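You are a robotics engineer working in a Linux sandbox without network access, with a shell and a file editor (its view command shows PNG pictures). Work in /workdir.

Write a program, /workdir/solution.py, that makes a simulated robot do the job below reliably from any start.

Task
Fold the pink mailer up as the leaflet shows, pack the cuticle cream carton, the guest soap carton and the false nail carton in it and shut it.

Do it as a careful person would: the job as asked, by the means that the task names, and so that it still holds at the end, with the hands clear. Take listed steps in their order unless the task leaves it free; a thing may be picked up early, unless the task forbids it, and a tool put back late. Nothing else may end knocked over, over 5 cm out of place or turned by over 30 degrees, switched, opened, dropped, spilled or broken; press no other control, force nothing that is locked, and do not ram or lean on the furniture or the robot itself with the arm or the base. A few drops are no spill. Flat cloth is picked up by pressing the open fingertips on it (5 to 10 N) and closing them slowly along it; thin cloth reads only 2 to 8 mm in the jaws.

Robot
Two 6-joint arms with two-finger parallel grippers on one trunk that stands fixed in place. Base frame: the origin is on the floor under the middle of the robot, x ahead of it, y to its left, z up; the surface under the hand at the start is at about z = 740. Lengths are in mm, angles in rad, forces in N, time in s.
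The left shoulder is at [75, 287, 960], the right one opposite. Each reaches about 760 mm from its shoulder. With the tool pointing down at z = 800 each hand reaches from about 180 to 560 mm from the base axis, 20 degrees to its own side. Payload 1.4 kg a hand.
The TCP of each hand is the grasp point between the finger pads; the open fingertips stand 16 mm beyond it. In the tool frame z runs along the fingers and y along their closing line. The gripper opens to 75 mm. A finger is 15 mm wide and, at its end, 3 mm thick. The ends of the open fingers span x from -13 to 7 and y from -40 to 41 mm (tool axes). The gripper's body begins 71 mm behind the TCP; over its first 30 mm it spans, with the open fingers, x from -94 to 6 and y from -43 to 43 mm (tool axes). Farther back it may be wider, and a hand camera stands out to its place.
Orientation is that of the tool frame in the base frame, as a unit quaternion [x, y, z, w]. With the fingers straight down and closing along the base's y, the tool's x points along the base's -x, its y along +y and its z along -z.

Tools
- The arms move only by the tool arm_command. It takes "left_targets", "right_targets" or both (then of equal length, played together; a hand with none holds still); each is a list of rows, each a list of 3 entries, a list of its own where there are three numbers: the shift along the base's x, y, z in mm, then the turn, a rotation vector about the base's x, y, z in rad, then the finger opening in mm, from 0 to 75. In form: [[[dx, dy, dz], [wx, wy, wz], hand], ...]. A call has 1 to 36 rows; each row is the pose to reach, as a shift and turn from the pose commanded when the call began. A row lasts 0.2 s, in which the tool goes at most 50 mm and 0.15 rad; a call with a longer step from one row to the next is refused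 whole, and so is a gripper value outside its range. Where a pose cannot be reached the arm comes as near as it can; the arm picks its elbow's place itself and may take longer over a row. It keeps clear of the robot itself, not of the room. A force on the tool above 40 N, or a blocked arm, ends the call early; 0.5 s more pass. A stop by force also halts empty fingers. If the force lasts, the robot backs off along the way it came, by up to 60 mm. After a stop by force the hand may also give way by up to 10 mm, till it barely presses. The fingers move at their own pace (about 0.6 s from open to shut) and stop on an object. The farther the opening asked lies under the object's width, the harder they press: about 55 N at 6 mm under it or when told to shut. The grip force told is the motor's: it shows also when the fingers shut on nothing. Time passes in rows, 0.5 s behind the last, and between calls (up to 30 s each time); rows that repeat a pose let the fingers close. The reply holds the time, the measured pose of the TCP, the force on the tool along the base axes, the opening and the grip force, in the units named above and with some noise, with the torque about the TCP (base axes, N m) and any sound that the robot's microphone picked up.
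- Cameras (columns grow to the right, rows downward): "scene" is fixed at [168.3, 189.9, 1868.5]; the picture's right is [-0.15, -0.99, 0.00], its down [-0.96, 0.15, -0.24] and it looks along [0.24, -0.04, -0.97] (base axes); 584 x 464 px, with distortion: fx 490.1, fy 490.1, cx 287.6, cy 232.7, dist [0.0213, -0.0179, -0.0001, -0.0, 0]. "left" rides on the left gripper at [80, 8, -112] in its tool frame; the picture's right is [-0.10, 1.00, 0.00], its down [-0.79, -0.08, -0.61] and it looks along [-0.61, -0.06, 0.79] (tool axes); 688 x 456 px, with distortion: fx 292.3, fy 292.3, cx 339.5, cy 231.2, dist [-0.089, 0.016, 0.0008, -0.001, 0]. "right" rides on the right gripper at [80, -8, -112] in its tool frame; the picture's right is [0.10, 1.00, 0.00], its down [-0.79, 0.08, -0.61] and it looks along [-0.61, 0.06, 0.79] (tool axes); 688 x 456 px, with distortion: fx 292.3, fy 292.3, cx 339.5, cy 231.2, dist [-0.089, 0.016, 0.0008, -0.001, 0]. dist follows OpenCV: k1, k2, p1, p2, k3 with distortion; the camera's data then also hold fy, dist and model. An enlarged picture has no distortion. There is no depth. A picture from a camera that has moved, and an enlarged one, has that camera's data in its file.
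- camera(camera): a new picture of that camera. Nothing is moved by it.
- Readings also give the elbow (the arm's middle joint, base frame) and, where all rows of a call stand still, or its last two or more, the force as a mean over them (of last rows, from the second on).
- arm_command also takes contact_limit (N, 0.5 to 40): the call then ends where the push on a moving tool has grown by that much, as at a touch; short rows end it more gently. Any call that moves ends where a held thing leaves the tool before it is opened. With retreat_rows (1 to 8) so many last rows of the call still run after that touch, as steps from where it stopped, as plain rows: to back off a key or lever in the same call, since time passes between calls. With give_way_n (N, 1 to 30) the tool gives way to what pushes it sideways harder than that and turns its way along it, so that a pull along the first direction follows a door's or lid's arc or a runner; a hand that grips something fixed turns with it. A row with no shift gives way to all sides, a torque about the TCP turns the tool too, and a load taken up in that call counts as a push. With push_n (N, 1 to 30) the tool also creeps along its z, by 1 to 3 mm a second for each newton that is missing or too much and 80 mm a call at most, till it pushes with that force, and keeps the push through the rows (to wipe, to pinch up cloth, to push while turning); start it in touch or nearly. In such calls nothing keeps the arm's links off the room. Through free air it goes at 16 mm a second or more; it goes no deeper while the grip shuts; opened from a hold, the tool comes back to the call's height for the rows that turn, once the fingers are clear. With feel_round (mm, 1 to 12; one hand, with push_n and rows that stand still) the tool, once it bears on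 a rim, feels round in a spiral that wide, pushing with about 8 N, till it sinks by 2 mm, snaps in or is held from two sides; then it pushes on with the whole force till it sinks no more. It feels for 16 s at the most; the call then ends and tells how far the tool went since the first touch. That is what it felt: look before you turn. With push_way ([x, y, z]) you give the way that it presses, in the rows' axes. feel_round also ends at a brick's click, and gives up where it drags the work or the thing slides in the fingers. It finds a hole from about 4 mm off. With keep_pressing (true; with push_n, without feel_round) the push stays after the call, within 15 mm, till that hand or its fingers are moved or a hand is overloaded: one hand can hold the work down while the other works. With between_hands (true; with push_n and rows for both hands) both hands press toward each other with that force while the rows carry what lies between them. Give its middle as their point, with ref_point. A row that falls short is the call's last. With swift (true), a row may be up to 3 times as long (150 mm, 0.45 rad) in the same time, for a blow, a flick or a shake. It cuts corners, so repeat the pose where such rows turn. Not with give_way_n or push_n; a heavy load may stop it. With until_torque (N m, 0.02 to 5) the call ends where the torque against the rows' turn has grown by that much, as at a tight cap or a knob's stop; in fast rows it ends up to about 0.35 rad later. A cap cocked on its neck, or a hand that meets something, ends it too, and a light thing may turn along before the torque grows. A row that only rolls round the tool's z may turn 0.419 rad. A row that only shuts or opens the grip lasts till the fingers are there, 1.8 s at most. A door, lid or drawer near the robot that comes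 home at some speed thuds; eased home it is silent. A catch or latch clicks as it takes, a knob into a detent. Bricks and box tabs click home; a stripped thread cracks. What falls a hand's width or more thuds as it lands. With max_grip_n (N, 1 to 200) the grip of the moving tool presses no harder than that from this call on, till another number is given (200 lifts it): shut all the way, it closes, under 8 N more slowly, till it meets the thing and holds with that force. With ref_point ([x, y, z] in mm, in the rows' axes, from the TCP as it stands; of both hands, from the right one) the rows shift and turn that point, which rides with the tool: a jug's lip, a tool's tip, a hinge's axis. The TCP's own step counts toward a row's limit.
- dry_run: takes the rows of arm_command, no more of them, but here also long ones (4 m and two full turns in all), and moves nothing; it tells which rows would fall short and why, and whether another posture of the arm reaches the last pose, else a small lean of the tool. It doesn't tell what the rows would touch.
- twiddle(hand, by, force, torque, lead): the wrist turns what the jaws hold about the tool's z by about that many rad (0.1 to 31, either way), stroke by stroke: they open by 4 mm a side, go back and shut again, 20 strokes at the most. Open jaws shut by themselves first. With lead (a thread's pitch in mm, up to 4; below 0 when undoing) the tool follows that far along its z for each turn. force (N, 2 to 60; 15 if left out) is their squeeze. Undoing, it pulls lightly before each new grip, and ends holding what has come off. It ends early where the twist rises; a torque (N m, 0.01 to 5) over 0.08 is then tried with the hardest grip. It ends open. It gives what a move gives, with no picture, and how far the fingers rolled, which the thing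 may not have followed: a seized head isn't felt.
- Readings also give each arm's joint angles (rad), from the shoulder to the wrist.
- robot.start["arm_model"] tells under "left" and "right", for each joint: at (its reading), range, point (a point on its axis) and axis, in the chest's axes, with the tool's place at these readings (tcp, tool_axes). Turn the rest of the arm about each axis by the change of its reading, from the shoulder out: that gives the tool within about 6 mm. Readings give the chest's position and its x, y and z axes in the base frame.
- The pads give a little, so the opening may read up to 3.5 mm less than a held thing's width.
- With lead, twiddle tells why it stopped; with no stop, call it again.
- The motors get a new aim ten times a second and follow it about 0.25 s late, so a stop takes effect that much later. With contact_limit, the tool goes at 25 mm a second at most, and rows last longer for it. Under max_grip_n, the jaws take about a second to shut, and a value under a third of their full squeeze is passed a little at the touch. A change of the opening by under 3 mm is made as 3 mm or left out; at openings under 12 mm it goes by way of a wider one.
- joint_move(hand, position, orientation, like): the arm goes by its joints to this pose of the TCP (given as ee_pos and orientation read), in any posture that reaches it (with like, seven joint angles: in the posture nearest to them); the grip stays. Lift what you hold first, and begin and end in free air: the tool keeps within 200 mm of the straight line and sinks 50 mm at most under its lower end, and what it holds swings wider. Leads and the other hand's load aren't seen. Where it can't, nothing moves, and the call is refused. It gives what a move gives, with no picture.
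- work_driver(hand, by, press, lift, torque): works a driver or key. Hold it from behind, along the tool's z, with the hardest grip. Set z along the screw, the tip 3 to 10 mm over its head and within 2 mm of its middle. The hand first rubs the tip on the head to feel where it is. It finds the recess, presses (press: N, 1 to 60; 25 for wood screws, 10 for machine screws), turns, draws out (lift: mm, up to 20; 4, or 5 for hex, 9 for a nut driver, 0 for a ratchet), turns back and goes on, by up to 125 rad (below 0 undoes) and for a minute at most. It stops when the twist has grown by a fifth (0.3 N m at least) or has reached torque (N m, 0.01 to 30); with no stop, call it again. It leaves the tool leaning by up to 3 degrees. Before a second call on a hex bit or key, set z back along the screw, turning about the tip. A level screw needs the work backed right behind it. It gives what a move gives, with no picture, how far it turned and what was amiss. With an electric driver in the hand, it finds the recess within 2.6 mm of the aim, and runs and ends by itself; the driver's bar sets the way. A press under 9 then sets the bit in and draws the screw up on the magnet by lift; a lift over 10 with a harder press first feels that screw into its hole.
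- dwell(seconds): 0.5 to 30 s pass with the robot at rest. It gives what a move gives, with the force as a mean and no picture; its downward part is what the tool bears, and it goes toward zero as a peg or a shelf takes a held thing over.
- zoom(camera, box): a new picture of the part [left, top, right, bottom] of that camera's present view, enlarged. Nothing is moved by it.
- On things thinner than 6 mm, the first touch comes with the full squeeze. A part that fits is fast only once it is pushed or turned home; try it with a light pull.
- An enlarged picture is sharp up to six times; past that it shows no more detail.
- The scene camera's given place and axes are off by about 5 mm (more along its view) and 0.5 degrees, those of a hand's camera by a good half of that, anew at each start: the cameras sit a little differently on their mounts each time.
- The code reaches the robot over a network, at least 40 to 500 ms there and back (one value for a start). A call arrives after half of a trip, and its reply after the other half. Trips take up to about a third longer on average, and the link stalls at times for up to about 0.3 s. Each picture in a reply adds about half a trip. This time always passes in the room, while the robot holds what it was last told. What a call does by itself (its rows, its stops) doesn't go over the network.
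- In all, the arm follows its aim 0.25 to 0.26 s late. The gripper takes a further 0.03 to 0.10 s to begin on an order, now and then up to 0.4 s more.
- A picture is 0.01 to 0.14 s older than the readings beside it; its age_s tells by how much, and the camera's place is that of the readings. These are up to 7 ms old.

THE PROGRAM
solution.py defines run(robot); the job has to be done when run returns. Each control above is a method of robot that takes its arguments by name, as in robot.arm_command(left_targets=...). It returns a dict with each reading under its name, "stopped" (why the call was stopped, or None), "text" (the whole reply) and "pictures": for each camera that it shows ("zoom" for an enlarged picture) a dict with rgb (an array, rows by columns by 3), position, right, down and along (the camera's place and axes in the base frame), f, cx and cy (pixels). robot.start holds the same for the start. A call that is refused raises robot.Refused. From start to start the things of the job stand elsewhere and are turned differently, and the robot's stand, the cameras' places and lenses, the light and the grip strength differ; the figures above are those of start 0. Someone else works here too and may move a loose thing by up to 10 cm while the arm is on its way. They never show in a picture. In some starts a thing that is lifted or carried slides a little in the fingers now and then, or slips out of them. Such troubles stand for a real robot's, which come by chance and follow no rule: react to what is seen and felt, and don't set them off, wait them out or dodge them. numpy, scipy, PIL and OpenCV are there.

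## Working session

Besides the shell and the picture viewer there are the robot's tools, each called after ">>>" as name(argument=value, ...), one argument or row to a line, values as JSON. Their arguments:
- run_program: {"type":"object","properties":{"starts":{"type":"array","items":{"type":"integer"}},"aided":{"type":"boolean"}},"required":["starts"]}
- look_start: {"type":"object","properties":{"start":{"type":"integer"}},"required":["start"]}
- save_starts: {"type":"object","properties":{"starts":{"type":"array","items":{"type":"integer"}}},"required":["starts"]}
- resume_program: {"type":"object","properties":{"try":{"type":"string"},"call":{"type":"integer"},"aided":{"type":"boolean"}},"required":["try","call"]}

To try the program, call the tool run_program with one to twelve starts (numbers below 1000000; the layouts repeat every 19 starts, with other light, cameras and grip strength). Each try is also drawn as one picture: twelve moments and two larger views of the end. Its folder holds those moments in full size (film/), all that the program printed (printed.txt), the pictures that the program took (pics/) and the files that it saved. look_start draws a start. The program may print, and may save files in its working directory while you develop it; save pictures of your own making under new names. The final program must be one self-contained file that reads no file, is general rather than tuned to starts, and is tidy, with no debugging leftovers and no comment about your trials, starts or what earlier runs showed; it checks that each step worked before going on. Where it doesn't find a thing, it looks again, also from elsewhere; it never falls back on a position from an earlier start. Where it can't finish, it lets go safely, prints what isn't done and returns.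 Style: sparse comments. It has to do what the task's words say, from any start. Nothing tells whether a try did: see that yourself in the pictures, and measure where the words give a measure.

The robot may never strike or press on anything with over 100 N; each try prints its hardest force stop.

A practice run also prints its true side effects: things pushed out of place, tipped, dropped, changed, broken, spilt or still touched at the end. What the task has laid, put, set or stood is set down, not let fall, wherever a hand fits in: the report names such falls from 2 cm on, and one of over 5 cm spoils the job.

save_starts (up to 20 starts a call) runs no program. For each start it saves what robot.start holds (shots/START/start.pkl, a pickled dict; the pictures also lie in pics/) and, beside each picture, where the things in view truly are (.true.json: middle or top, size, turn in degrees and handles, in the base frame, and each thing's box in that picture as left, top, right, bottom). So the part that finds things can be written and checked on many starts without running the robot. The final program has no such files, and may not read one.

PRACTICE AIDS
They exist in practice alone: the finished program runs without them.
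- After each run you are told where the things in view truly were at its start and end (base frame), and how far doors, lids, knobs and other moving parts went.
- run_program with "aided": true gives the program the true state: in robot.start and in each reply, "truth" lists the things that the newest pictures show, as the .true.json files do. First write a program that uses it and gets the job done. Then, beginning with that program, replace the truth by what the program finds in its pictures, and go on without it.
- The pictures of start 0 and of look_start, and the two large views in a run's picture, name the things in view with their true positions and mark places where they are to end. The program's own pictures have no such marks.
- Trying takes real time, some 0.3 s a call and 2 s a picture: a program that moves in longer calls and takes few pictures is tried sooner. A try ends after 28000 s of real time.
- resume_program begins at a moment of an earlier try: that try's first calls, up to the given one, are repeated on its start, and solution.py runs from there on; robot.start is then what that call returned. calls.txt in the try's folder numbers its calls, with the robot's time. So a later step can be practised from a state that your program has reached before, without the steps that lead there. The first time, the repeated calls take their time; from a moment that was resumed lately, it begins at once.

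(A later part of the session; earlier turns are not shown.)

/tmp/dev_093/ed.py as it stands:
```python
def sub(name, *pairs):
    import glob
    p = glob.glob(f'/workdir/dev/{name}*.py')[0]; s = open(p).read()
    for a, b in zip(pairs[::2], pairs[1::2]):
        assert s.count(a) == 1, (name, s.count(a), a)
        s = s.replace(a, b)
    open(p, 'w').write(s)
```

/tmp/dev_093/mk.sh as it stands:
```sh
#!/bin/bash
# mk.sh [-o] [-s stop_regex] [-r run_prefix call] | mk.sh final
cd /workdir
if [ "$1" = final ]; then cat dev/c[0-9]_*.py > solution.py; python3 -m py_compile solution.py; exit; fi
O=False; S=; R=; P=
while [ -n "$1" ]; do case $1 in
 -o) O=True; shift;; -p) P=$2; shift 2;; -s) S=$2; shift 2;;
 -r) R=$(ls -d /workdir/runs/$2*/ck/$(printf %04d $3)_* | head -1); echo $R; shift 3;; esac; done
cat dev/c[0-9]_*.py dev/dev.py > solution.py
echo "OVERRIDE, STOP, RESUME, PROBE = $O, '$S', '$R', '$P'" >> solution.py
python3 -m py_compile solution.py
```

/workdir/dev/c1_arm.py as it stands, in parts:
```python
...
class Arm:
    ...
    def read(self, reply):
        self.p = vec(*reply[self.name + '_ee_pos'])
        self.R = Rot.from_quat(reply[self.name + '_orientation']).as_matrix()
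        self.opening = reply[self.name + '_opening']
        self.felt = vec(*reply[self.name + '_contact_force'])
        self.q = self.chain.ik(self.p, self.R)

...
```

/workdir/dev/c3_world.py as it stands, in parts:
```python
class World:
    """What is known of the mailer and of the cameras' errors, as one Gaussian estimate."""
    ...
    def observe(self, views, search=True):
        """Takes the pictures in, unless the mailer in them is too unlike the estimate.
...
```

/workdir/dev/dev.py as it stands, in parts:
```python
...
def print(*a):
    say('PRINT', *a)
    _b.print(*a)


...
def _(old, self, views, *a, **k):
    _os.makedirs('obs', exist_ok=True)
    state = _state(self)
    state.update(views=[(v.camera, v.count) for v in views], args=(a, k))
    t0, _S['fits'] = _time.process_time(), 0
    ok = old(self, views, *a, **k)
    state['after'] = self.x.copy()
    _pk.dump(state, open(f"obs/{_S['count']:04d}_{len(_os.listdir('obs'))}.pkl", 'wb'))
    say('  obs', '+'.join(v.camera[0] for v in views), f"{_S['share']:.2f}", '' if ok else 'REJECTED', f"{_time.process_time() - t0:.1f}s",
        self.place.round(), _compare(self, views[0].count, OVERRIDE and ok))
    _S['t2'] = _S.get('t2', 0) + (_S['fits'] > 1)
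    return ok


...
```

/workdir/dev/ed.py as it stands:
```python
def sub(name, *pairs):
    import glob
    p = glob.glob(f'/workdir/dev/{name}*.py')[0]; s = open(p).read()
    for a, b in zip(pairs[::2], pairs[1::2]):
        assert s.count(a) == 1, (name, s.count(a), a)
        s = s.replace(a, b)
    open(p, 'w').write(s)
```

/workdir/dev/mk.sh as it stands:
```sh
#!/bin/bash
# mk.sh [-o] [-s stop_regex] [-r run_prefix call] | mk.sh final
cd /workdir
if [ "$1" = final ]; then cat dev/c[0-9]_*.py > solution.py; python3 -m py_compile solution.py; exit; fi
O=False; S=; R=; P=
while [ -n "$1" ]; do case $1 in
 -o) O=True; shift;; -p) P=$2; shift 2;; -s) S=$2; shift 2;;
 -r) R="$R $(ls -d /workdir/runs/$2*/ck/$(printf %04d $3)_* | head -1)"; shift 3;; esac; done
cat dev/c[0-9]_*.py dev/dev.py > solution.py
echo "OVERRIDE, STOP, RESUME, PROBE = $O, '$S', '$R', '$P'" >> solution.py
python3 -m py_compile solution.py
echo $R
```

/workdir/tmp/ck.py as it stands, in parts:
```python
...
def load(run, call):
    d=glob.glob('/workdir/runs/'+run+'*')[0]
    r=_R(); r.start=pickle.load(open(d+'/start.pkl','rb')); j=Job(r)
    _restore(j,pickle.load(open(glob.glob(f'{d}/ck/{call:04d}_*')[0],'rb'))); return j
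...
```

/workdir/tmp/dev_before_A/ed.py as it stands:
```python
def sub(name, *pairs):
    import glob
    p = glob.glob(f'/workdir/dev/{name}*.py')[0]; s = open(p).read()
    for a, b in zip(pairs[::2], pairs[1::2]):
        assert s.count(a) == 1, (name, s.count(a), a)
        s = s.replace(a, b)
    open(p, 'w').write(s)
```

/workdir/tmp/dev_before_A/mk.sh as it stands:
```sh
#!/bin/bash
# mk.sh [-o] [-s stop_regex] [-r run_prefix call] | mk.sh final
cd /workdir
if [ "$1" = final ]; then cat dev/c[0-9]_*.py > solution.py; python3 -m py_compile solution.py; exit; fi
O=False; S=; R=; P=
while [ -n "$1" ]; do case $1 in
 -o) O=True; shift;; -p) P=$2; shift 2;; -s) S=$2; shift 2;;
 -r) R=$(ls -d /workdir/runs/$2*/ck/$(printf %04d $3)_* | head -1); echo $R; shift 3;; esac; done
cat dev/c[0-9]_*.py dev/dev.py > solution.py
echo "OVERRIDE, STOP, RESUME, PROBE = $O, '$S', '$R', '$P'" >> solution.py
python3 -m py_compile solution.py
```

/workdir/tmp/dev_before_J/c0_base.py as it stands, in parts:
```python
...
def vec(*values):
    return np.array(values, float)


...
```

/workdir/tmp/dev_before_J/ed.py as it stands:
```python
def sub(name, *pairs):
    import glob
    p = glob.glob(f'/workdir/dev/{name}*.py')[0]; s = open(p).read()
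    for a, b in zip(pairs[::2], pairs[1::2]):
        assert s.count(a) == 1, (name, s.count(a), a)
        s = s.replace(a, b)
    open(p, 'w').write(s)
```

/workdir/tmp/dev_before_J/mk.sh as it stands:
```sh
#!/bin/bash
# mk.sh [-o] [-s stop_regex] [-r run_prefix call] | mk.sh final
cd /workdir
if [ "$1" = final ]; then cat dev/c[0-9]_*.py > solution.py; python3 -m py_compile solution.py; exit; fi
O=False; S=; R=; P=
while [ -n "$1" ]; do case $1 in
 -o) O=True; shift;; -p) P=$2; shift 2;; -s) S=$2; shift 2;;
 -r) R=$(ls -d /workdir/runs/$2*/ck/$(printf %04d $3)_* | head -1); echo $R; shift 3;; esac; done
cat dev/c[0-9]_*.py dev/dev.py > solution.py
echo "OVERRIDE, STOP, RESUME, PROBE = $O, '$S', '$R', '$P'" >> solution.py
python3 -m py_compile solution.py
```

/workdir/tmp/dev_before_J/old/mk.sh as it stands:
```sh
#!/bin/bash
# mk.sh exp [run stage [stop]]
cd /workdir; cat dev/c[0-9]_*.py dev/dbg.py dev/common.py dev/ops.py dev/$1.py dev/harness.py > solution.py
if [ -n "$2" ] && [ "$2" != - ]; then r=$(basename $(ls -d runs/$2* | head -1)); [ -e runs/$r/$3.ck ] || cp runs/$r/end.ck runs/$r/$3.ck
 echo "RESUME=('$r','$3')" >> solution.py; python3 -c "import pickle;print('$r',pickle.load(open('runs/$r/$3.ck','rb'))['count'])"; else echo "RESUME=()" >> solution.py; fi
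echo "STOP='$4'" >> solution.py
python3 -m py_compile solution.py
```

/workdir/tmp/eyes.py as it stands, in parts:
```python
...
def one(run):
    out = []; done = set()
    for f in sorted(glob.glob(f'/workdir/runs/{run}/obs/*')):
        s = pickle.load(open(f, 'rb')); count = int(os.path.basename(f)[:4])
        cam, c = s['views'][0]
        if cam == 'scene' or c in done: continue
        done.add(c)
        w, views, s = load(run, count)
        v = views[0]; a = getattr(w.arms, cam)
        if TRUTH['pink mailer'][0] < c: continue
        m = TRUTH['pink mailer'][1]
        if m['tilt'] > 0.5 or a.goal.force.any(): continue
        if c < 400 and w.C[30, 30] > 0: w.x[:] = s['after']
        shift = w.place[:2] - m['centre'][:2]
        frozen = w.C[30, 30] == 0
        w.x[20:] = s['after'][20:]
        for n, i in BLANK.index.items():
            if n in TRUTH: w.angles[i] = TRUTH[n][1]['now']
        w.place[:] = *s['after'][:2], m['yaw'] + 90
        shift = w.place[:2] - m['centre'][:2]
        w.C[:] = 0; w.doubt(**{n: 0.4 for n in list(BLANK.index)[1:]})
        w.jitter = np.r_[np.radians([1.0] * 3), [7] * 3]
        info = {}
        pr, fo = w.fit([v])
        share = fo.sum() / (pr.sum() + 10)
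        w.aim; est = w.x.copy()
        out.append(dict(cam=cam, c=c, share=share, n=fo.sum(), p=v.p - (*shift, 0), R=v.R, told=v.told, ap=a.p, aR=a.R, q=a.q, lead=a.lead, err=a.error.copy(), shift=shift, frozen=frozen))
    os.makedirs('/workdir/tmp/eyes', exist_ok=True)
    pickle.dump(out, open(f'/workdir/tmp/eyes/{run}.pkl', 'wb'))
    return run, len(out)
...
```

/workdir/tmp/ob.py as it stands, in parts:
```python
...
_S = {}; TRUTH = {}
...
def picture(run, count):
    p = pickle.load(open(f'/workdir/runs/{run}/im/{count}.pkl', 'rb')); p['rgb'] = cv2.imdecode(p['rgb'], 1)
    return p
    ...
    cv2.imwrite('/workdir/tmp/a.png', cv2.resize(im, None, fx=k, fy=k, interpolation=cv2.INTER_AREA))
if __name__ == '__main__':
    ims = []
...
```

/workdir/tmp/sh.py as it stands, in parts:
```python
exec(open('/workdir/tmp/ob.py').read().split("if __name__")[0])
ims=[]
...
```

```bash
cd /workdir; cat > tmp/expo.py <<'EOF'
import glob,pickle,cv2,numpy as np,re,sys
seen=set()
for d in sorted(glob.glob('/workdir/runs/*start*'),reverse=True):
    st=d.split('start')[-1]
    if st in seen or not glob.glob(d+'/obs/*'): continue
    fs=sorted(glob.glob(d+'/obs/*'))
    if len(fs)<25 or int(fs[0].split('/')[-1][:4])>10: continue
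    seen.add(st); out={}
    for f in fs[:32]:
        for cam,c in pickle.load(open(f,'rb'))['views']:
            try: im=cv2.imdecode(pickle.load(open(f'{d}/im/{c}.pkl','rb'))['rgb'],1).astype(float).reshape(-1,3)
            except Exception: continue
            m=(im[:,0]-im[:,1]>20)&(im[:,2]>im[:,1]-8)&(im[:,0]>im[:,2]+10)&(im[:,0]>120)
            if m.mean()>0.05: out.setdefault(cam,[]).append(np.median(im[m],0))
    s=''
    for cam in ('scene','left','right'):
        if cam in out:
            v=np.array(out[cam]); r=(v[:,0]-v[:,1])/v.mean(1); s+=f" {cam[0]} {v[r.argmin()].astype(int)} {r.min():.2f}"
    print(st,s)
EOF
python3 tmp/expo.py
```

```text
8  s [236 178 182] 0.29 l [233 172 174] 0.32 r [222 165 171] 0.31
37  s [240 173 176] 0.34 l [224 165 169] 0.32 r [198 141 144] 0.35
29  s [179 139 145] 0.26 l [208 151 151] 0.34 r [197 149 156] 0.29
25  s [204 156 168] 0.27 l [185 136 141] 0.32 r [189 143 154] 0.28
23  s [222 171 184] 0.27 l [207 162 177] 0.25 r [217 168 184] 0.26
22  s [195 145 156] 0.30 l [177 131 137] 0.31 r [189 141 154] 0.30
21  s [205 153 162] 0.30 l [254 204 214] 0.22 r [208 155 163] 0.30
18  s [217 166 169] 0.28 l [222 161 159] 0.34 r [193 139 135] 0.35
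5  s [212 162 173] 0.27 l [194 143 147] 0.32 r [201 143 147] 0.35
33  s [213 153 155] 0.35 l [225 171 181] 0.28 r [208 162 174] 0.25
32  s [203 147 145] 0.34 l [226 171 174] 0.29 r [190 141 141] 0.31
31  s [192 139 144] 0.33 l [221 169 181] 0.27 r [183 135 141] 0.31
1  s [207 165 185] 0.23 l [197 154 164] 0.25 r [205 158 172] 0.26
36  s [255 207 205] 0.22 l [225 169 168] 0.30
34  s [220 165 177] 0.29 l [210 156 161] 0.31 r [211 158 171] 0.29
19  s [215 151 152] 0.37 l [227 167 170] 0.32 r [195 138 139] 0.36
9  s [197 153 164] 0.26 l [181 142 155] 0.24 r [182 139 150] 0.27
7  s [192 149 157] 0.26 l [183 139 145] 0.28 r [180 145 157] 0.22
6  s [196 139 140] 0.36 l [214 153 157] 0.35 r [195 145 151] 0.31
4  s [189 150 161] 0.23 l [166 127 134] 0.27 r [196 141 141] 0.35
3  s [195 145 154] 0.30 l [185 139 149] 0.29 r [222 170 186] 0.27
2  s [238 185 198] 0.26 l [253 193 201] 0.28 r [209 156 163] 0.30
17  s [201 152 160] 0.29 l [163 121 130] 0.30 r [180 136 149] 0.28
16  s [203 147 145] 0.34 l [199 144 148] 0.34 r [195 143 145] 0.32
11  s [197 147 153] 0.30 l [175 130 133] 0.31 r [212 158 164] 0.30
0  s [194 141 143] 0.33 l [187 136 138] 0.33 r [185 130 130] 0.37
10 
13 
```

```bash
cd /workdir; cat tmp/load.py; cat > tmp/sharetest.py <<'EOF'
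import sys
args=sys.argv[1:]; sys.argv=sys.argv[:1]
src=open('/workdir/tmp/ob.py').read()
exec(src[:src.index("if __name__")])
_f=World.fit
def fit(self,v):
    p,f=_f(self,v); _S['share']=f.sum()/(p.sum()+10); return p,f
World.fit=fit
for run in args:
    out=[]
    for f in sorted(glob.glob(f'/workdir/runs/{run}/obs/*'))[:60]:
        c=int(f.split('/')[-1][:4])
        try: w,views,s=load(run,c)
        except Exception as e: continue
        w.observe(views,*s['args'][0],**s['args'][1]); out.append(f"{_S['share']:.2f}"[2:])
    print(run,' '.join(out))
EOF
python3 tmp/sharetest.py 103_start21 096_start36; cd dev; cat > /tmp/e7.py <<'EOF'
from ed import sub
sub('c2', """        rgb = cv2.undistort(np.float32(picture['rgb']), lens, vec(*picture.get('dist', np.zeros(5)))) / white
""", """        rgb = np.float32(picture['rgb'])
        overexposed = np.clip((rgb[..., 0] - 244) / 8, 0, 1)
        rgb[..., 0] += 0.7 * overexposed * np.maximum(rgb[..., 0] - rgb[..., 1], 0)
        rgb = cv2.undistort(rgb, lens, vec(*picture.get('dist', np.zeros(5)))) / white
""")
EOF
PYTHONPATH=. python3 /tmp/e7.py; cd ..; python3 tmp/sharetest.py 103_start21 096_start36
```

```text
import glob, pickle, json, os, time
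for _f in sorted(glob.glob('/workdir/dev/c[0-9]_*.py')): exec(compile(open(_f).read(),_f,'exec'))
np.set_printoptions(precision=2, suppress=True, linewidth=200)
def shot(n): return pickle.load(open(f'/workdir/shots/{n}/start.pkl','rb'))
def things(n): return {t['name']:t for t in json.load(open(glob.glob(f'/workdir/shots/{n}/pics/*scene*.true.json')[0]))['things'] if 'top' not in t}
103_start21 78 19 45 72 66 78 71 75 75 70 78 71 76 71 59 31 22 64 29 54 79 81 78 78 80 75 78 73 70 80 78 63 60 68 71 73 66 66 56 71 72 74 73 80 74 83 88 85 83 93 77 80 81 81 84 77 80 88 74 86
096_start36 68 79 77 76 66 71 64 67 61 79 68 81 66 75 72 74 52 72 69 66 80 73 59 68 59 66 72 72 79 75 71 74 49 77 81 53 78 63 75 79 50 53 68 54 68 62 54 71 65 66 70 73 79 70 84 85 71 80 88 86
103_start21 78 77 80 85 81 78 78 79 77 81 79 84 80 82 82 75 73 81 81 78 82 81 78 78 80 75 78 73 70 80 78 74 78 68 76 78 66 72 74 71 74 75 73 80 77 83 92 85 83 93 77 76 81 82 86 77 82 88 83 85
096_start36 79 79 77 76 66 77 78 83 85 85 84 85 76 85 79 80 87 82 84 79 82 81 81 77 79 75 72 72 79 75 71 74 87 74 76 80 86 79 70 80 87 83 78 84 76 71 75 72 74 69 71 76 81 77 85 85 71 81 88 86
```

```bash
cd /workdir; bash dev/mk.sh; python3 tmp/dry.py 0 2>&1 | tail -1 | cut -c1-80
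```

```text
calls 539 rows 3849 20s {('tuck_ear', 'left'): array([-8.24, 99.  ]), ('peel_sid
```

>>> run_program(
  starts=[38,45,47,49,50,51,52,53,54,55,23,40],
  aided=true,
)

```text
start 38: the program ran to its end; ended at 164 s after 121 calls; force stops 0; side effects: none; picture: runs/105_start38/film.png
truly, at the start (base frame, mm): pink mailer middle [381.0, 204.0, 741.0], turned -89.0 degrees; cuticle cream carton middle [433.0, -132.0, 753.0], turned 134.0 degrees; pink mailer top [385.0, 204.0, 743.0], turned -89.0 degrees; guest soap carton middle [389.0, -173.0, 752.0], turned 134.0 degrees; false nail carton middle [344.0, -216.0, 752.0], turned 134.0 degrees; pink mailer front wall middle [299.0, 202.0, 741.0], turned to 0.0 degrees (shut 90.0, open 0.0); gift tray middle [389.0, -173.0, 746.0], turned 134.0 degrees; pink mailer right front ear middle [301.0, 95.0, 741.0], turned to -0.0 degrees (shut 90.0, open 0.0); pink mailer right outer wall middle [383.0, 84.0, 741.0], turned to -0.0 degrees (shut 90.0, open 0.0); pink mailer back wall middle [464.0, 205.0, 741.0], turned to -0.0 degrees (shut 90.0, open 0.0); pink mailer left front ear middle [298.0, 310.0, 741.0], turned to -0.0 degrees (shut 90.0, open 0.0); pink mailer left outer wall middle [379.0, 324.0, 741.0], turned to -0.0 degrees (shut 90.0, open 0.0); pink mailer right wall top middle [383.0, 49.0, 741.0], turned to -0.0 degrees (shut 90.0, open 0.0); pink mailer right back ear middle [464.0, 97.0, 741.0], turned to 0.0 degrees (shut 90.0, open 0.0); pink mailer right inner wall middle [384.0, 15.0, 741.0], turned to -0.0 degrees (shut 90.0, open 0.0); pink mailer left back ear middle [461.0, 312.0, 741.0], turned to 0.0 degrees (shut 90.0, open 0.0)
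truly, at the end (base frame, mm): pink mailer middle [348.0, 257.0, 741.0], turned -104.0 degrees; cuticle cream carton middle [433.0, -132.0, 753.0], turned 134.0 degrees; pink mailer top [352.0, 256.0, 743.0], turned -104.0 degrees; guest soap carton middle [389.0, -173.0, 752.0], turned 134.0 degrees; false nail carton middle [344.0, -216.0, 752.0], turned 134.0 degrees; pink mailer right back ear middle [400.0, 133.0, 742.0], turned to 0.0 degrees (shut 90.0, open 0.0); pink mailer right wall top middle [309.0, 107.0, 742.0], turned to -0.0 degrees (shut 90.0, open 0.0); pink mailer right outer wall middle [318.0, 141.0, 742.0], turned to 0.0 degrees (shut 90.0, open 0.0); pink mailer right inner wall middle [301.0, 74.0, 742.0], turned to 0.0 degrees (shut 90.0, open 0.0); pink mailer right lid wing middle [482.0, 120.0, 742.0], turned to 0.0 degrees (shut 90.0, open 0.0); pink mailer right front ear middle [242.0, 173.0, 742.0], turned to 0.0 degrees (shut 90.0, open 0.0); pink mailer back wall middle [428.0, 237.0, 741.0], turned to -0.0 degrees (shut 90.0, open 0.0); pink mailer lid middle [507.0, 217.0, 741.0], turned to -0.0 degrees (shut 90.0, open 0.0); pink mailer front wall middle [268.0, 278.0, 742.0], turned to 0.0 degrees (shut 90.0, open 0.0); pink mailer tuck flap middle [582.0, 197.0, 742.0], turned to 0.0 degrees (shut 90.0, open 0.0); pink mailer left front ear middle [295.0, 382.0, 742.0], turned to 0.0 degrees (shut 90.0, open 0.0)
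truly, parts that move: pink mailer front wall turns from 90 (shut) to 0 (open) degrees: 0 at the start, 0 to 0 on the way, 0 at the end; pink mailer right front ear turns from 90 (shut) to 0 (open) degrees: -0 at the start, -0 to -0 on the way, 0 at the end; pink mailer right outer wall turns from 90 (shut) to 0 (open) degrees: -0 at the start, -0 to -0 on the way, 0 at the end; pink mailer back wall turns from 90 (shut) to 0 (open) degrees: -0 at the start, -0 to -0 on the way, -0 at the end; pink mailer left front ear turns from 90 (shut) to 0 (open) degrees: -0 at the start, -0 to -0 on the way, 0 at the end; pink mailer left outer wall turns from 90 (shut) to 0 (open) degrees: -0 at the start, -0 to -0 on the way, 0 at the end; pink mailer right wall top turns from 90 (shut) to 0 (open) degrees: -0 at the start, -0 to -0 on the way, -0 at the end; pink mailer right back ear turns from 90 (shut) to 0 (open) degrees: 0 at the start, 0 to 0 on the way, 0 at the end
Trying again: the right hand cannot reach [371. 168. 840.].
Trying again: the right hand cannot reach [ 290. -420.  930.].
Trying again: the right hand cannot reach [ 290. -420.  930.].
Trying again: the right hand cannot reach [ 290. -420.  930.].
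Trying again: the right hand cannot reach [ 290. -420.  930.].
Trying again: the right hand cannot reach [ 290. -420.  930.].
Stopped: measure has failed six times. Not done: measuring the mailer; standing up the back wall; standing up the front wall; folding the left side; folding the right side; packing the cuticle cream carton; packing the guest soap carton; packing the false nail carton; folding the wings and shutting the lid.

start 45: the program ran to its end; ended at 1354 s after 866 calls; force stops 0; side effects: none; picture: runs/105_start45/film.png
truly, at the start (base frame, mm): pink mailer middle [463.0, 207.0, 741.0], turned -104.0 degrees; cuticle cream carton middle [336.0, -147.0, 753.0], turned -79.0 degrees; pink mailer top [466.0, 206.0, 743.0], turned -104.0 degrees; guest soap carton middle [395.0, -136.0, 752.0], turned -79.0 degrees; false nail carton middle [456.0, -124.0, 752.0], turned -79.0 degrees; pink mailer front wall middle [382.0, 227.0, 741.0], turned to 0.0 degrees (shut 90.0, open 0.0); pink mailer right front ear middle [358.0, 122.0, 741.0], turned to -0.0 degrees (shut 90.0, open 0.0); pink mailer left front ear middle [408.0, 331.0, 741.0], turned to -0.0 degrees (shut 90.0, open 0.0); pink mailer right outer wall middle [435.0, 91.0, 741.0], turned to -0.0 degrees (shut 90.0, open 0.0); pink mailer right wall top middle [426.0, 57.0, 741.0], turned to -0.0 degrees (shut 90.0, open 0.0); pink mailer left outer wall middle [491.0, 324.0, 741.0], turned to -0.0 degrees (shut 90.0, open 0.0); folded purple t-shirt middle [506.0, -463.0, 769.0], turned -89.0 degrees; pink mailer back wall middle [543.0, 188.0, 741.0], turned to -0.0 degrees (shut 90.0, open 0.0); pink mailer right inner wall middle [418.0, 24.0, 741.0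], turned to -0.0 degrees (shut 90.0, open 0.0); pink mailer left wall top middle [499.0, 358.0, 741.0], turned to -0.0 degrees (shut 90.0, open 0.0); folded purple t-shirt middle [512.0, -458.0, 749.0], turned -91.0 degrees
truly, at the end (base frame, mm): pink mailer middle [349.0, 150.0, 741.0], turned -100.0 degrees; cuticle cream carton middle [383.0, 146.0, 752.0], turned -99.0 degrees; pink mailer top [353.0, 150.0, 743.0], turned -100.0 degrees; guest soap carton middle [343.0, 148.0, 751.0], turned -100.0 degrees; false nail carton middle [345.0, 151.0, 768.0], turned -101.0 degrees; folded purple t-shirt middle [506.0, -463.0, 769.0], turned -89.0 degrees; folded purple t-shirt middle [512.0, -458.0, 749.0], turned -91.0 degrees; gift tray middle [395.0, -136.0, 746.0], turned -79.0 degrees; pink mailer left wall top middle [363.0, 234.0, 804.0], turned to 93.7 degrees (shut 90.0, open 0.0); pink mailer left outer wall middle [364.0, 237.0, 773.0], turned to 89.6 degrees (shut 90.0, open 0.0); pink mailer left inner wall middle [363.0, 230.0, 773.0], turned to 85.7 degrees (shut 90.0, open 0.0); pink mailer left lid wing middle [363.0, 226.0, 779.0], turned to 89.1 degrees (shut 90.0, open 0.0)
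truly, parts that move: pink mailer front wall turns from 90 (shut) to 0 (open) degrees: 0 at the start, 0 to 159.5 on the way, 89.2 at the end; pink mailer right front ear turns from 90 (shut) to 0 (open) degrees: -0 at the start, -57.3 to 163.7 on the way, 89.4 at the end; pink mailer left front ear turns from 90 (shut) to 0 (open) degrees: -0 at the start, -57.3 to 159.8 on the way, 89.4 at the end; pink mailer right outer wall turns from 90 (shut) to 0 (open) degrees: -0 at the start, -2 to 90.4 on the way, 89.6 at the end; pink mailer right wall top turns from 90 (shut) to 0 (open) degrees: -0 at the start, -0.3 to 99.6 on the way, 94.6 at the end; pink mailer left outer wall turns from 90 (shut) to 0 (open) degrees: -0 at the start, -0.1 to 90.4 on the way, 89.6 at the end; pink mailer back wall turns from 90 (shut) to 0 (open) degrees: -0 at the start, -0 to 156.2 on the way, 91.1 at the end; pink mailer right inner wall turns from 90 (shut) to 0 (open) degrees: -0 at the start, -0 to 108.7 on the way, 84.8 at the end

start 47: the program ran to its end; ended at 1604 s after 946 calls; force stops 2, the hardest at 44 N; side effects: none; picture: runs/105_start47/film.png
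truly, at the start (base frame, mm): pink mailer middle [278.0, 152.0, 741.0], turned -94.0 degrees; cuticle cream carton middle [451.0, -162.0, 753.0], turned 88.0 degrees; pink mailer top [282.0, 152.0, 743.0], turned -94.0 degrees; guest soap carton middle [391.0, -160.0, 752.0], turned 88.0 degrees; false nail carton middle [329.0, -158.0, 752.0], turned 88.0 degrees; pink mailer back wall middle [361.0, 146.0, 741.0], turned to -0.0 degrees (shut 90.0, open 0.0); pink mailer lid middle [442.0, 140.0, 741.0], turned to -0.0 degrees (shut 90.0, open 0.0); pink mailer left back ear middle [368.0, 253.0, 741.0], turned to 0.0 degrees (shut 90.0, open 0.0); pink mailer right back ear middle [352.0, 39.0, 741.0], turned to 0.0 degrees (shut 90.0, open 0.0); pink mailer left lid wing middle [450.0, 239.0, 741.0], turned to 0.0 degrees (shut 90.0, open 0.0); pink mailer left outer wall middle [287.0, 272.0, 741.0], turned to -0.0 degrees (shut 90.0, open 0.0); pink mailer right lid wing middle [435.0, 40.0, 741.0], turned to 0.0 degrees (shut 90.0, open 0.0); pink mailer right outer wall middle [270.0, 32.0, 741.0], turned to -0.0 degrees (shut 90.0, open 0.0); pink mailer tuck flap middle [520.0, 134.0, 741.0], turned to -0.0 degrees (shut 90.0, open 0.0); pink mailer front wall middle [196.0, 158.0, 741.0], turned to 0.0 degrees (shut 90.0, open 0.0); pink mailer left wall top middle [290.0, 306.0, 741.0], turned to -0.0 degrees (shut 90.0, open 0.0)
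truly, at the end (base frame, mm): pink mailer middle [355.0, 124.0, 741.0], turned -97.0 degrees; cuticle cream carton middle [387.0, 117.0, 752.0], turned 83.0 degrees; pink mailer top [359.0, 124.0, 743.0], turned -97.0 degrees; guest soap carton middle [348.0, 122.0, 751.0], turned 83.0 degrees; false nail carton middle [349.0, 123.0, 768.0], turned 83.0 degrees; folded purple t-shirt middle [356.0, -462.0, 769.0], turned -89.0 degrees; folded purple t-shirt middle [362.0, -458.0, 749.0], turned -91.0 degrees; gift tray middle [391.0, -160.0, 746.0], turned 88.0 degrees; pink mailer left wall top middle [365.0, 209.0, 804.0], turned to 93.6 degrees (shut 90.0, open 0.0); pink mailer left outer wall middle [365.0, 212.0, 773.0], turned to 89.6 degrees (shut 90.0, open 0.0); pink mailer left inner wall middle [365.0, 205.0, 773.0], turned to 85.7 degrees (shut 90.0, open 0.0); pink mailer left lid wing middle [365.0, 198.0, 779.0], turned to 95.8 degrees (shut 90.0, open 0.0)
truly, parts that move: pink mailer back wall turns from 90 (shut) to 0 (open) degrees: -0 at the start, -0.7 to 158.3 on the way, 91.1 at the end; pink mailer lid turns from 90 (shut) to 0 (open) degrees: -0 at the start, -33.9 to 91.5 on the way, 91.4 at the end; pink mailer left back ear turns from 90 (shut) to 0 (open) degrees: 0 at the start, -58 to 156.9 on the way, 89.5 at the end; pink mailer right back ear turns from 90 (shut) to 0 (open) degrees: 0 at the start, -58 to 171.6 on the way, 89.5 at the end; pink mailer left lid wing turns from 90 (shut) to 0 (open) degrees: 0 at the start, 0 to 172 on the way, 95.8 at the end; pink mailer left outer wall turns from 90 (shut) to 0 (open) degrees: -0 at the start, -0.1 to 90.4 on the way, 89.6 at the end; pink mailer right lid wing turns from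 90 (shut) to 0 (open) degrees: 0 at the start, 0 to 172 on the way, 89.2 at the end; pink mailer right outer wall turns from 90 (shut) to 0 (open) degrees: -0 at the start, -2.2 to 90.4 on the way, 89.6 at the end

start 49: the program ran to its end; ended at 1717 s after 901 calls; force stops 0; side effects: none; picture: runs/105_start49/film.png
truly, at the start (base frame, mm): pink mailer middle [369.0, 80.0, 741.0], turned -63.0 degrees; cuticle cream carton middle [347.0, -306.0, 753.0], turned -79.0 degrees; pink mailer top [373.0, 82.0, 743.0], turned -63.0 degrees; guest soap carton middle [406.0, -294.0, 752.0], turned -79.0 degrees; false nail carton middle [467.0, -282.0, 752.0], turned -79.0 degrees; pink mailer front wall middle [296.0, 42.0, 741.0], turned to 0.0 degrees (shut 90.0, open 0.0); pink mailer right front ear middle [346.0, -53.0, 741.0], turned to -0.0 degrees (shut 90.0, open 0.0); pink mailer left front ear middle [248.0, 138.0, 741.0], turned to -0.0 degrees (shut 90.0, open 0.0); pink mailer right outer wall middle [424.0, -27.0, 741.0], turned to -0.0 degrees (shut 90.0, open 0.0); pink mailer left outer wall middle [315.0, 187.0, 741.0], turned to -0.0 degrees (shut 90.0, open 0.0); gift tray middle [406.0, -294.0, 746.0], turned -79.0 degrees; pink mailer right wall top middle [440.0, -58.0, 741.0], turned to -0.0 degrees (shut 90.0, open 0.0); pink mailer back wall middle [444.0, 118.0, 741.0], turned to -0.0 degrees (shut 90.0, open 0.0); pink mailer left wall top middle [299.0, 218.0, 741.0], turned to -0.0 degrees (shut 90.0, open 0.0); pink mailer right inner wall middle [455.0, -88.0, 741.0], turned to -0.0 degrees (shut 90.0, open 0.0); pink mailer right back ear middle [491.0, 21.0, 741.0], turned to 0.0 degrees (shut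 90.0, open 0.0)
truly, at the end (base frame, mm): pink mailer middle [350.0, 144.0, 741.0], turned -99.0 degrees; cuticle cream carton middle [384.0, 143.0, 752.0], turned -97.0 degrees; pink mailer top [354.0, 144.0, 743.0], turned -99.0 degrees; guest soap carton middle [344.0, 140.0, 751.0], turned -99.0 degrees; false nail carton middle [342.0, 138.0, 768.0], turned -100.0 degrees; gift tray middle [406.0, -294.0, 746.0], turned -79.0 degrees; folded purple t-shirt middle [406.0, -612.0, 769.0], turned -89.0 degrees; folded purple t-shirt middle [412.0, -608.0, 749.0], turned -91.0 degrees; pink mailer left front ear middle [334.0, 233.0, 772.0], turned to 89.5 degrees (shut 90.0, open 0.0); pink mailer left wall top middle [363.0, 228.0, 804.0], turned to 93.7 degrees (shut 90.0, open 0.0); pink mailer left outer wall middle [364.0, 232.0, 773.0], turned to 89.6 degrees (shut 90.0, open 0.0); pink mailer left inner wall middle [363.0, 225.0, 773.0], turned to 85.6 degrees (shut 90.0, open 0.0); pink mailer left lid wing middle [363.0, 218.0, 779.0], turned to 95.0 degrees (shut 90.0, open 0.0)
truly, parts that move: pink mailer front wall turns from 90 (shut) to 0 (open) degrees: 0 at the start, 0 to 160.6 on the way, 89.2 at the end; pink mailer right front ear turns from 90 (shut) to 0 (open) degrees: -0 at the start, -66.5 to 164.2 on the way, 89.5 at the end; pink mailer left front ear turns from 90 (shut) to 0 (open) degrees: -0 at the start, -66.5 to 171.4 on the way, 89.5 at the end; pink mailer right outer wall turns from 90 (shut) to 0 (open) degrees: -0 at the start, -1.4 to 90.4 on the way, 89.6 at the end; pink mailer left outer wall turns from 90 (shut) to 0 (open) degrees: -0 at the start, -0.1 to 90.4 on the way, 89.6 at the end; pink mailer right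 wall top turns from 90 (shut) to 0 (open) degrees: -0 at the start, -3.7 to 99.6 on the way, 94.7 at the end; pink mailer back wall turns from 90 (shut) to 0 (open) degrees: -0 at the start, -0.2 to 162.2 on the way, 91.1 at the end; pink mailer left wall top turns from 90 (shut) to 0 (open) degrees: -0 at the start, -4 to 99.2 on the way, 93.7 at the end

start 50: the program ran to its end; ended at 1550 s after 1017 calls; force stops 1, the hardest at 43 N; side effects: none; picture: runs/105_start50/film.png
truly, at the start (base frame, mm): pink mailer middle [391.0, 178.0, 741.0], turned -92.0 degrees; cuticle cream carton middle [335.0, -192.0, 753.0], turned -124.0 degrees; pink mailer top [395.0, 178.0, 743.0], turned -92.0 degrees; guest soap carton middle [385.0, -225.0, 752.0], turned -124.0 degrees; false nail carton middle [437.0, -260.0, 752.0], turned -124.0 degrees; gift tray middle [385.0, -225.0, 746.0], turned -124.0 degrees; pink mailer right front ear middle [305.0, 74.0, 741.0], turned to -0.0 degrees (shut 90.0, open 0.0); pink mailer front wall middle [308.0, 182.0, 741.0], turned to 0.0 degrees (shut 90.0, open 0.0); pink mailer right outer wall middle [386.0, 58.0, 741.0], turned to -0.0 degrees (shut 90.0, open 0.0); pink mailer right inner wall middle [383.0, -10.0, 741.0], turned to -0.0 degrees (shut 90.0, open 0.0); pink mailer right wall top middle [384.0, 24.0, 741.0], turned to -0.0 degrees (shut 90.0, open 0.0); pink mailer right back ear middle [468.0, 67.0, 741.0], turned to 0.0 degrees (shut 90.0, open 0.0); pink mailer left front ear middle [314.0, 289.0, 741.0], turned to -0.0 degrees (shut 90.0, open 0.0); pink mailer back wall middle [474.0, 175.0, 741.0], turned to -0.0 degrees (shut 90.0, open 0.0); pink mailer left outer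 wall middle [396.0, 298.0, 741.0], turned to -0.0 degrees (shut 90.0, open 0.0); pink mailer left wall top middle [397.0, 333.0, 741.0], turned to -0.0 degrees (shut 90.0, open 0.0)
truly, at the end (base frame, mm): pink mailer middle [352.0, 151.0, 741.0], turned -100.0 degrees; cuticle cream carton middle [387.0, 152.0, 752.0], turned -97.0 degrees; pink mailer top [356.0, 150.0, 743.0], turned -100.0 degrees; guest soap carton middle [345.0, 152.0, 751.0], turned -100.0 degrees; false nail carton middle [347.0, 151.0, 768.0], turned -100.0 degrees; folded purple t-shirt middle [456.0, -562.0, 769.0], turned -89.0 degrees; folded purple t-shirt middle [462.0, -558.0, 749.0], turned -91.0 degrees; gift tray middle [385.0, -225.0, 746.0], turned -124.0 degrees; pink mailer left wall top middle [366.0, 235.0, 804.0], turned to 93.5 degrees (shut 90.0, open 0.0); pink mailer left outer wall middle [367.0, 238.0, 773.0], turned to 89.6 degrees (shut 90.0, open 0.0); pink mailer left inner wall middle [365.0, 231.0, 773.0], turned to 85.8 degrees (shut 90.0, open 0.0); pink mailer left lid wing middle [366.0, 225.0, 779.0], turned to 93.2 degrees (shut 90.0, open 0.0)
truly, parts that move: pink mailer right front ear turns from 90 (shut) to 0 (open) degrees: -0 at the start, -69.9 to 164.4 on the way, 89.4 at the end; pink mailer front wall turns from 90 (shut) to 0 (open) degrees: 0 at the start, 0 to 162.2 on the way, 89.3 at the end; pink mailer right outer wall turns from 90 (shut) to 0 (open) degrees: -0 at the start, -1.9 to 90.5 on the way, 89.6 at the end; pink mailer right inner wall turns from 90 (shut) to 0 (open) degrees: -0 at the start, -0 to 109.7 on the way, 84.7 at the end; pink mailer right wall top turns from 90 (shut) to 0 (open) degrees: -0 at the start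, -2.3 to 99.4 on the way, 94.7 at the end; pink mailer right back ear turns from 90 (shut) to 0 (open) degrees: 0 at the start, -54 to 169.8 on the way, 89.5 at the end; pink mailer left front ear turns from 90 (shut) to 0 (open) degrees: -0 at the start, -69.9 to 165.8 on the way, 89.4 at the end; pink mailer back wall turns from 90 (shut) to 0 (open) degrees: -0 at the start, -0 to 157.3 on the way, 91.1 at the end
Trying again: the inner wall has caught on something.
Trying again: the inner wall has caught on something.

start 51: the program ran to its end; ended at 428 s after 246 calls; force stops 0; side effects: none; picture: runs/105_start51/film.png
truly, at the start (base frame, mm): pink mailer middle [387.0, 356.0, 741.0], turned -20.0 degrees; cuticle cream carton middle [310.0, -102.0, 753.0], turned -99.0 degrees; pink mailer top [389.0, 360.0, 743.0], turned -20.0 degrees; guest soap carton middle [370.0, -112.0, 752.0], turned -99.0 degrees; false nail carton middle [431.0, -122.0, 752.0], turned -99.0 degrees; pink mailer left front ear middle [258.0, 317.0, 741.0], turned to -0.0 degrees (shut 90.0, open 0.0); pink mailer front wall middle [359.0, 279.0, 741.0], turned to 0.0 degrees (shut 90.0, open 0.0); gift tray middle [370.0, -112.0, 746.0], turned -99.0 degrees; pink mailer left outer wall middle [275.0, 397.0, 741.0], turned to -0.0 degrees (shut 90.0, open 0.0); pink mailer left wall top middle [242.0, 409.0, 741.0], turned to -0.0 degrees (shut 90.0, open 0.0); pink mailer left inner wall middle [210.0, 421.0, 741.0], turned to -0.0 degrees (shut 90.0, open 0.0); pink mailer right front ear middle [461.0, 243.0, 741.0], turned to -0.0 degrees (shut 90.0, open 0.0); pink mailer left back ear middle [314.0, 470.0, 741.0], turned to 0.0 degrees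 (shut 90.0, open 0.0); pink mailer back wall middle [416.0, 435.0, 741.0], turned to -0.0 degrees (shut 90.0, open 0.0); pink mailer right outer wall middle [500.0, 316.0, 741.0], turned to -0.0 degrees (shut 90.0, open 0.0); pink mailer right wall top middle [533.0, 304.0, 741.0], turned to -0.0 degrees (shut 90.0, open 0.0)
truly, at the end (base frame, mm): pink mailer middle [245.0, 261.0, 742.0], turned -91.0 degrees; cuticle cream carton middle [310.0, -102.0, 753.0], turned -99.0 degrees; pink mailer top [249.0, 261.0, 743.0], turned -91.0 degrees; guest soap carton middle [370.0, -112.0, 752.0], turned -99.0 degrees; false nail carton middle [431.0, -122.0, 752.0], turned -99.0 degrees; folded purple t-shirt middle [456.0, -412.0, 769.0], turned -89.0 degrees; pink mailer left inner wall middle [249.0, 450.0, 742.0], turned to 0.0 degrees (shut 90.0, open 0.0); folded purple t-shirt middle [462.0, -408.0, 749.0], turned -91.0 degrees; pink mailer left wall top middle [249.0, 416.0, 742.0], turned to 0.0 degrees (shut 90.0, open 0.0); pink mailer left outer wall middle [248.0, 381.0, 742.0], turned to 0.0 degrees (shut 90.0, open 0.0); pink mailer left front ear middle [166.0, 371.0, 742.0], turned to 0.1 degrees (shut 90.0, open 0.0); pink mailer left back ear middle [329.0, 367.0, 742.0], turned to 0.0 degrees (shut 90.0, open 0.0); pink mailer left lid wing middle [412.0, 357.0, 742.0], turned to 0.0 degrees (shut 90.0, open 0.0); gift tray middle [370.0, -112.0, 746.0], turned -99.0 degrees; pink mailer front wall middle [162.0, 263.0, 742.0], turned to 0.0 degrees (shut 90.0, open 0.0); pink mailer back wall middle [328.0, 259.0, 742.0], turned to -0.0 degrees (shut 90.0, open 0.0)
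truly, parts that move: pink mailer left front ear turns from 90 (shut) to 0 (open) degrees: -0 at the start, -0 to 0.1 on the way, 0.1 at the end; pink mailer front wall turns from 90 (shut) to 0 (open) degrees: 0 at the start, 0 to 0.1 on the way, 0 at the end; pink mailer left outer wall turns from 90 (shut) to 0 (open) degrees: -0 at the start, -0 to -0 on the way, 0 at the end; pink mailer left wall top turns from 90 (shut) to 0 (open) degrees: -0 at the start, -0 to -0 on the way, 0 at the end; pink mailer left inner wall turns from 90 (shut) to 0 (open) degrees: -0 at the start, -0 to -0 on the way, 0 at the end; pink mailer right front ear turns from 90 (shut) to 0 (open) degrees: -0 at the start, -0 to -0 on the way, 0 at the end; pink mailer left back ear turns from 90 (shut) to 0 (open) degrees: 0 at the start, 0 to 0 on the way, 0 at the end; pink mailer back wall turns from 90 (shut) to 0 (open) degrees: -0 at the start, -0 to -0 on the way, -0 at the end
Trying again: left hand out of reach, approached as far as the arm can: row 1 (row 1: the arm would meet the robot's body; short by 11.0 mm and 0.052 rad).
Trying again: left hand out of reach, approached as far as the arm can: row 1 (row 1: the arm would meet the robot's body; short by 2.0 mm and 0.0 rad).
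Trying again: left hand out of reach, approached as far as the arm can: row 2 (row 2: the arm would meet the robot's body; short by 8.0 mm and 0.035 rad).
Trying again: left hand out of reach, approached as far as the arm can: row 1 (row 1: the arm would meet the robot's body; short by 2.0 mm and 0.0 rad).
Trying again: left hand out of reach, approached as far as the arm can: row 1 (row 1: the arm would meet the robot's body; short by 2.0 mm and 0.0 rad).
Trying again: left hand out of reach, approached as far as the arm can: row 2 (row 2: the arm would meet the robot's body; short by 8.0 mm and 0.035 rad).
Stopped: measure has failed six times. Not done: measuring the mailer; standing up the back wall; standing up the front wall; folding the left side; folding the right side; packing the cuticle cream carton; packing the guest soap carton; packing the false nail carton; folding the wings and shutting the lid.

start 52: the program ran to its end; ended at 1366 s after 923 calls; force stops 0; side effects: none; picture: runs/105_start52/film.png
truly, at the start (base frame, mm): pink mailer middle [307.0, 283.0, 741.0], turned -99.0 degrees; cuticle cream carton middle [293.0, -170.0, 753.0], turned -46.0 degrees; pink mailer top [311.0, 282.0, 743.0], turned -99.0 degrees; guest soap carton middle [336.0, -128.0, 752.0], turned -46.0 degrees; false nail carton middle [381.0, -85.0, 752.0], turned -46.0 degrees; gift tray middle [336.0, -128.0, 746.0], turned -46.0 degrees; pink mailer right inner wall middle [277.0, 96.0, 741.0], turned to -0.0 degrees (shut 90.0, open 0.0); pink mailer back wall middle [390.0, 269.0, 741.0], turned to -0.0 degrees (shut 90.0, open 0.0); pink mailer right back ear middle [370.0, 163.0, 741.0], turned to 0.0 degrees (shut 90.0,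 open 0.0); pink mailer right outer wall middle [288.0, 164.0, 741.0], turned to -0.0 degrees (shut 90.0, open 0.0); pink mailer right wall top middle [282.0, 130.0, 741.0], turned to -0.0 degrees (shut 90.0, open 0.0); pink mailer front wall middle [226.0, 296.0, 741.0], turned to 0.0 degrees (shut 90.0, open 0.0); pink mailer lid middle [470.0, 256.0, 741.0], turned to -0.0 degrees (shut 90.0, open 0.0); pink mailer right front ear middle [210.0, 190.0, 741.0], turned to -0.0 degrees (shut 90.0, open 0.0); pink mailer right lid wing middle [453.0, 157.0, 741.0], turned to 0.0 degrees (shut 90.0, open 0.0); pink mailer left back ear middle [405.0, 375.0, 741.0], turned to 0.0 degrees (shut 90.0, open 0.0)
truly, at the end (base frame, mm): pink mailer middle [357.0, 143.0, 741.0], turned -98.0 degrees; cuticle cream carton middle [389.0, 138.0, 752.0], turned -98.0 degrees; pink mailer top [361.0, 142.0, 743.0], turned -98.0 degrees; guest soap carton middle [349.0, 138.0, 751.0], turned -98.0 degrees; false nail carton middle [352.0, 143.0, 768.0], turned -99.0 degrees; folded purple t-shirt middle [356.0, -462.0, 769.0], turned -89.0 degrees; folded purple t-shirt middle [362.0, -458.0, 749.0], turned -91.0 degrees; gift tray middle [336.0, -128.0, 746.0], turned -46.0 degrees; pink mailer left wall top middle [369.0, 227.0, 804.0], turned to 93.6 degrees (shut 90.0, open 0.0); pink mailer left outer wall middle [370.0, 230.0, 773.0], turned to 89.6 degrees (shut 90.0, open 0.0); pink mailer left inner wall middle [368.0, 223.0, 773.0], turned to 85.7 degrees (shut 90.0, open 0.0); pink mailer left lid wing middle [369.0, 219.0, 779.0], turned to 89.0 degrees (shut 90.0, open 0.0)
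truly, parts that move: pink mailer right inner wall turns from 90 (shut) to 0 (open) degrees: -0 at the start, -0.1 to 109.3 on the way, 84.7 at the end; pink mailer back wall turns from 90 (shut) to 0 (open) degrees: -0 at the start, -0.1 to 157.6 on the way, 91.2 at the end; pink mailer right back ear turns from 90 (shut) to 0 (open) degrees: 0 at the start, -53.8 to 161.6 on the way, 89.5 at the end; pink mailer right outer wall turns from 90 (shut) to 0 (open) degrees: -0 at the start, -2.7 to 90.4 on the way, 89.6 at the end; pink mailer right wall top turns from 90 (shut) to 0 (open) degrees: -0 at the start, -1.4 to 99.4 on the way, 94.6 at the end; pink mailer front wall turns from 90 (shut) to 0 (open) degrees: 0 at the start, 0 to 157.3 on the way, 89.2 at the end; pink mailer lid turns from 90 (shut) to 0 (open) degrees: -0 at the start, -30 to 91.5 on the way, 91.4 at the end; pink mailer right front ear turns from 90 (shut) to 0 (open) degrees: -0 at the start, -48 to 164.5 on the way, 89.4 at the end
Trying again: the flat mailer cannot be found.

start 53: the program ran to its end; ended at 1304 s after 877 calls; force stops 0; side effects: none; picture: runs/105_start53/film.png
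truly, at the start (base frame, mm): pink mailer middle [390.0, 280.0, 741.0], turned -74.0 degrees; cuticle cream carton middle [486.0, -141.0, 753.0], turned 90.0 degrees; pink mailer top [394.0, 281.0, 743.0], turned -74.0 degrees; guest soap carton middle [426.0, -141.0, 752.0], turned 90.0 degrees; false nail carton middle [364.0, -140.0, 752.0], turned 90.0 degrees; folded purple t-shirt middle [456.0, -462.0, 769.0], turned -89.0 degrees; pink mailer front wall middle [311.0, 257.0, 741.0], turned to 0.0 degrees (shut 90.0, open 0.0); folded purple t-shirt middle [462.0, -458.0, 749.0], turned -91.0 degrees; pink mailer right front ear middle [341.0, 154.0, 741.0], turned to -0.0 degrees (shut 90.0, open 0.0); pink mailer right outer wall middle [423.0, 164.0, 741.0], turned to -0.0 degrees (shut 90.0, open 0.0); pink mailer left front ear middle [283.0, 361.0, 741.0], turned to -0.0 degrees (shut 90.0, open 0.0); pink mailer right wall top middle [432.0, 131.0, 741.0], turned to -0.0 degrees (shut 90.0, open 0.0); pink mailer back wall middle [470.0, 302.0, 741.0], turned to -0.0 degrees (shut 90.0, open 0.0); pink mailer left outer wall middle [358.0, 395.0, 741.0], turned to -0.0 degrees (shut 90.0, open 0.0); pink mailer right back ear middle [498.0, 198.0, 741.0], turned to 0.0 degrees (shut 90.0, open 0.0); pink mailer right inner wall middle [441.0, 98.0, 741.0], turned to -0.0 degrees (shut 90.0, open 0.0)
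truly, at the end (base frame, mm): pink mailer middle [359.0, 132.0, 741.0], turned -100.0 degrees; cuticle cream carton middle [391.0, 131.0, 752.0], turned 84.0 degrees; pink mailer top [362.0, 131.0, 743.0], turned -100.0 degrees; guest soap carton middle [351.0, 128.0, 751.0], turned 80.0 degrees; false nail carton middle [351.0, 132.0, 768.0], turned 80.0 degrees; folded purple t-shirt middle [456.0, -462.0, 769.0], turned -89.0 degrees; folded purple t-shirt middle [462.0, -458.0, 749.0], turned -91.0 degrees; gift tray middle [426.0, -140.0, 746.0], turned 90.0 degrees; pink mailer left wall top middle [373.0, 216.0, 804.0], turned to 93.6 degrees (shut 90.0, open 0.0); pink mailer left outer wall middle [373.0, 219.0, 773.0], turned to 89.6 degrees (shut 90.0, open 0.0)
truly, parts that move: pink mailer front wall turns from 90 (shut) to 0 (open) degrees: 0 at the start, 0 to 155.8 on the way, 89.2 at the end; pink mailer right front ear turns from 90 (shut) to 0 (open) degrees: -0 at the start, -44.2 to 164.7 on the way, 89.4 at the end; pink mailer right outer wall turns from 90 (shut) to 0 (open) degrees: -0 at the start, -1.8 to 90.4 on the way, 89.6 at the end; pink mailer left front ear turns from 90 (shut) to 0 (open) degrees: -0 at the start, -44.2 to 166.2 on the way, 89.4 at the end; pink mailer right wall top turns from 90 (shut) to 0 (open) degrees: -0 at the start, -1.6 to 99.6 on the way, 94.7 at the end; pink mailer back wall turns from 90 (shut) to 0 (open) degrees: -0 at the start, -0 to 155.6 on the way, 91.2 at the end; pink mailer left outer wall turns from 90 (shut) to 0 (open) degrees: -0 at the start, -0.1 to 90.4 on the way, 89.6 at the end; pink mailer right back ear turns from 90 (shut) to 0 (open) degrees: 0 at the start, -47.8 to 171.1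 on the way, 89.5 at the end

start 54: the program ran to its end; ended at 1501 s after 989 calls; force stops 0; side effects: none; picture: runs/105_start54/film.png
truly, at the start (base frame, mm): pink mailer middle [344.0, 99.0, 741.0], turned -61.0 degrees; cuticle cream carton middle [436.0, -283.0, 753.0], turned 60.0 degrees; pink mailer top [348.0, 101.0, 743.0], turned -61.0 degrees; guest soap carton middle [384.0, -253.0, 752.0], turned 60.0 degrees; false nail carton middle [330.0, -221.0, 752.0], turned 60.0 degrees; pink mailer front wall middle [272.0, 59.0, 741.0], turned to 0.0 degrees (shut 90.0, open 0.0); pink mailer left front ear middle [221.0, 154.0, 741.0], turned to -0.0 degrees (shut 90.0, open 0.0); pink mailer right front ear middle [325.0, -35.0, 741.0], turned to -0.0 degrees (shut 90.0, open 0.0); gift tray middle [384.0, -253.0, 746.0], turned 60.0 degrees; pink mailer left outer wall middle [287.0, 204.0, 741.0], turned to -0.0 degrees (shut 90.0, open 0.0); pink mailer right outer wall middle [402.0, -7.0, 741.0], turned to -0.0 degrees (shut 90.0, open 0.0); pink mailer back wall middle [417.0, 139.0, 741.0], turned to -0.0 degrees (shut 90.0, open 0.0); pink mailer left wall top middle [270.0, 234.0, 741.0], turned to -0.0 degrees (shut 90.0, open 0.0); pink mailer right wall top middle [419.0, -37.0, 741.0], turned to -0.0 degrees (shut 90.0, open 0.0); pink mailer left back ear middle [364.0, 232.0, 741.0], turned to 0.0 degrees (shut 90.0, open 0.0); pink mailer left inner wall middle [254.0, 264.0, 741.0], turned to -0.0 degrees (shut 90.0, open 0.0)
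truly, at the end (base frame, mm): pink mailer middle [356.0, 138.0, 741.0], turned -99.0 degrees; cuticle cream carton middle [390.0, 135.0, 752.0], turned 84.0 degrees; pink mailer top [360.0, 137.0, 743.0], turned -99.0 degrees; guest soap carton middle [350.0, 140.0, 751.0], turned 81.0 degrees; false nail carton middle [350.0, 142.0, 768.0], turned 81.0 degrees; folded purple t-shirt middle [406.0, -562.0, 769.0], turned -89.0 degrees; folded purple t-shirt middle [412.0, -558.0, 749.0], turned -91.0 degrees; gift tray middle [384.0, -253.0, 746.0], turned 60.0 degrees; pink mailer left wall top middle [370.0, 222.0, 804.0], turned to 93.6 degrees (shut 90.0, open 0.0); pink mailer left outer wall middle [370.0, 226.0, 773.0], turned to 89.6 degrees (shut 90.0, open 0.0); pink mailer left inner wall middle [369.0, 218.0, 773.0], turned to 85.8 degrees (shut 90.0, open 0.0); pink mailer left lid wing middle [370.0, 212.0, 779.0], turned to 93.9 degrees (shut 90.0, open 0.0)
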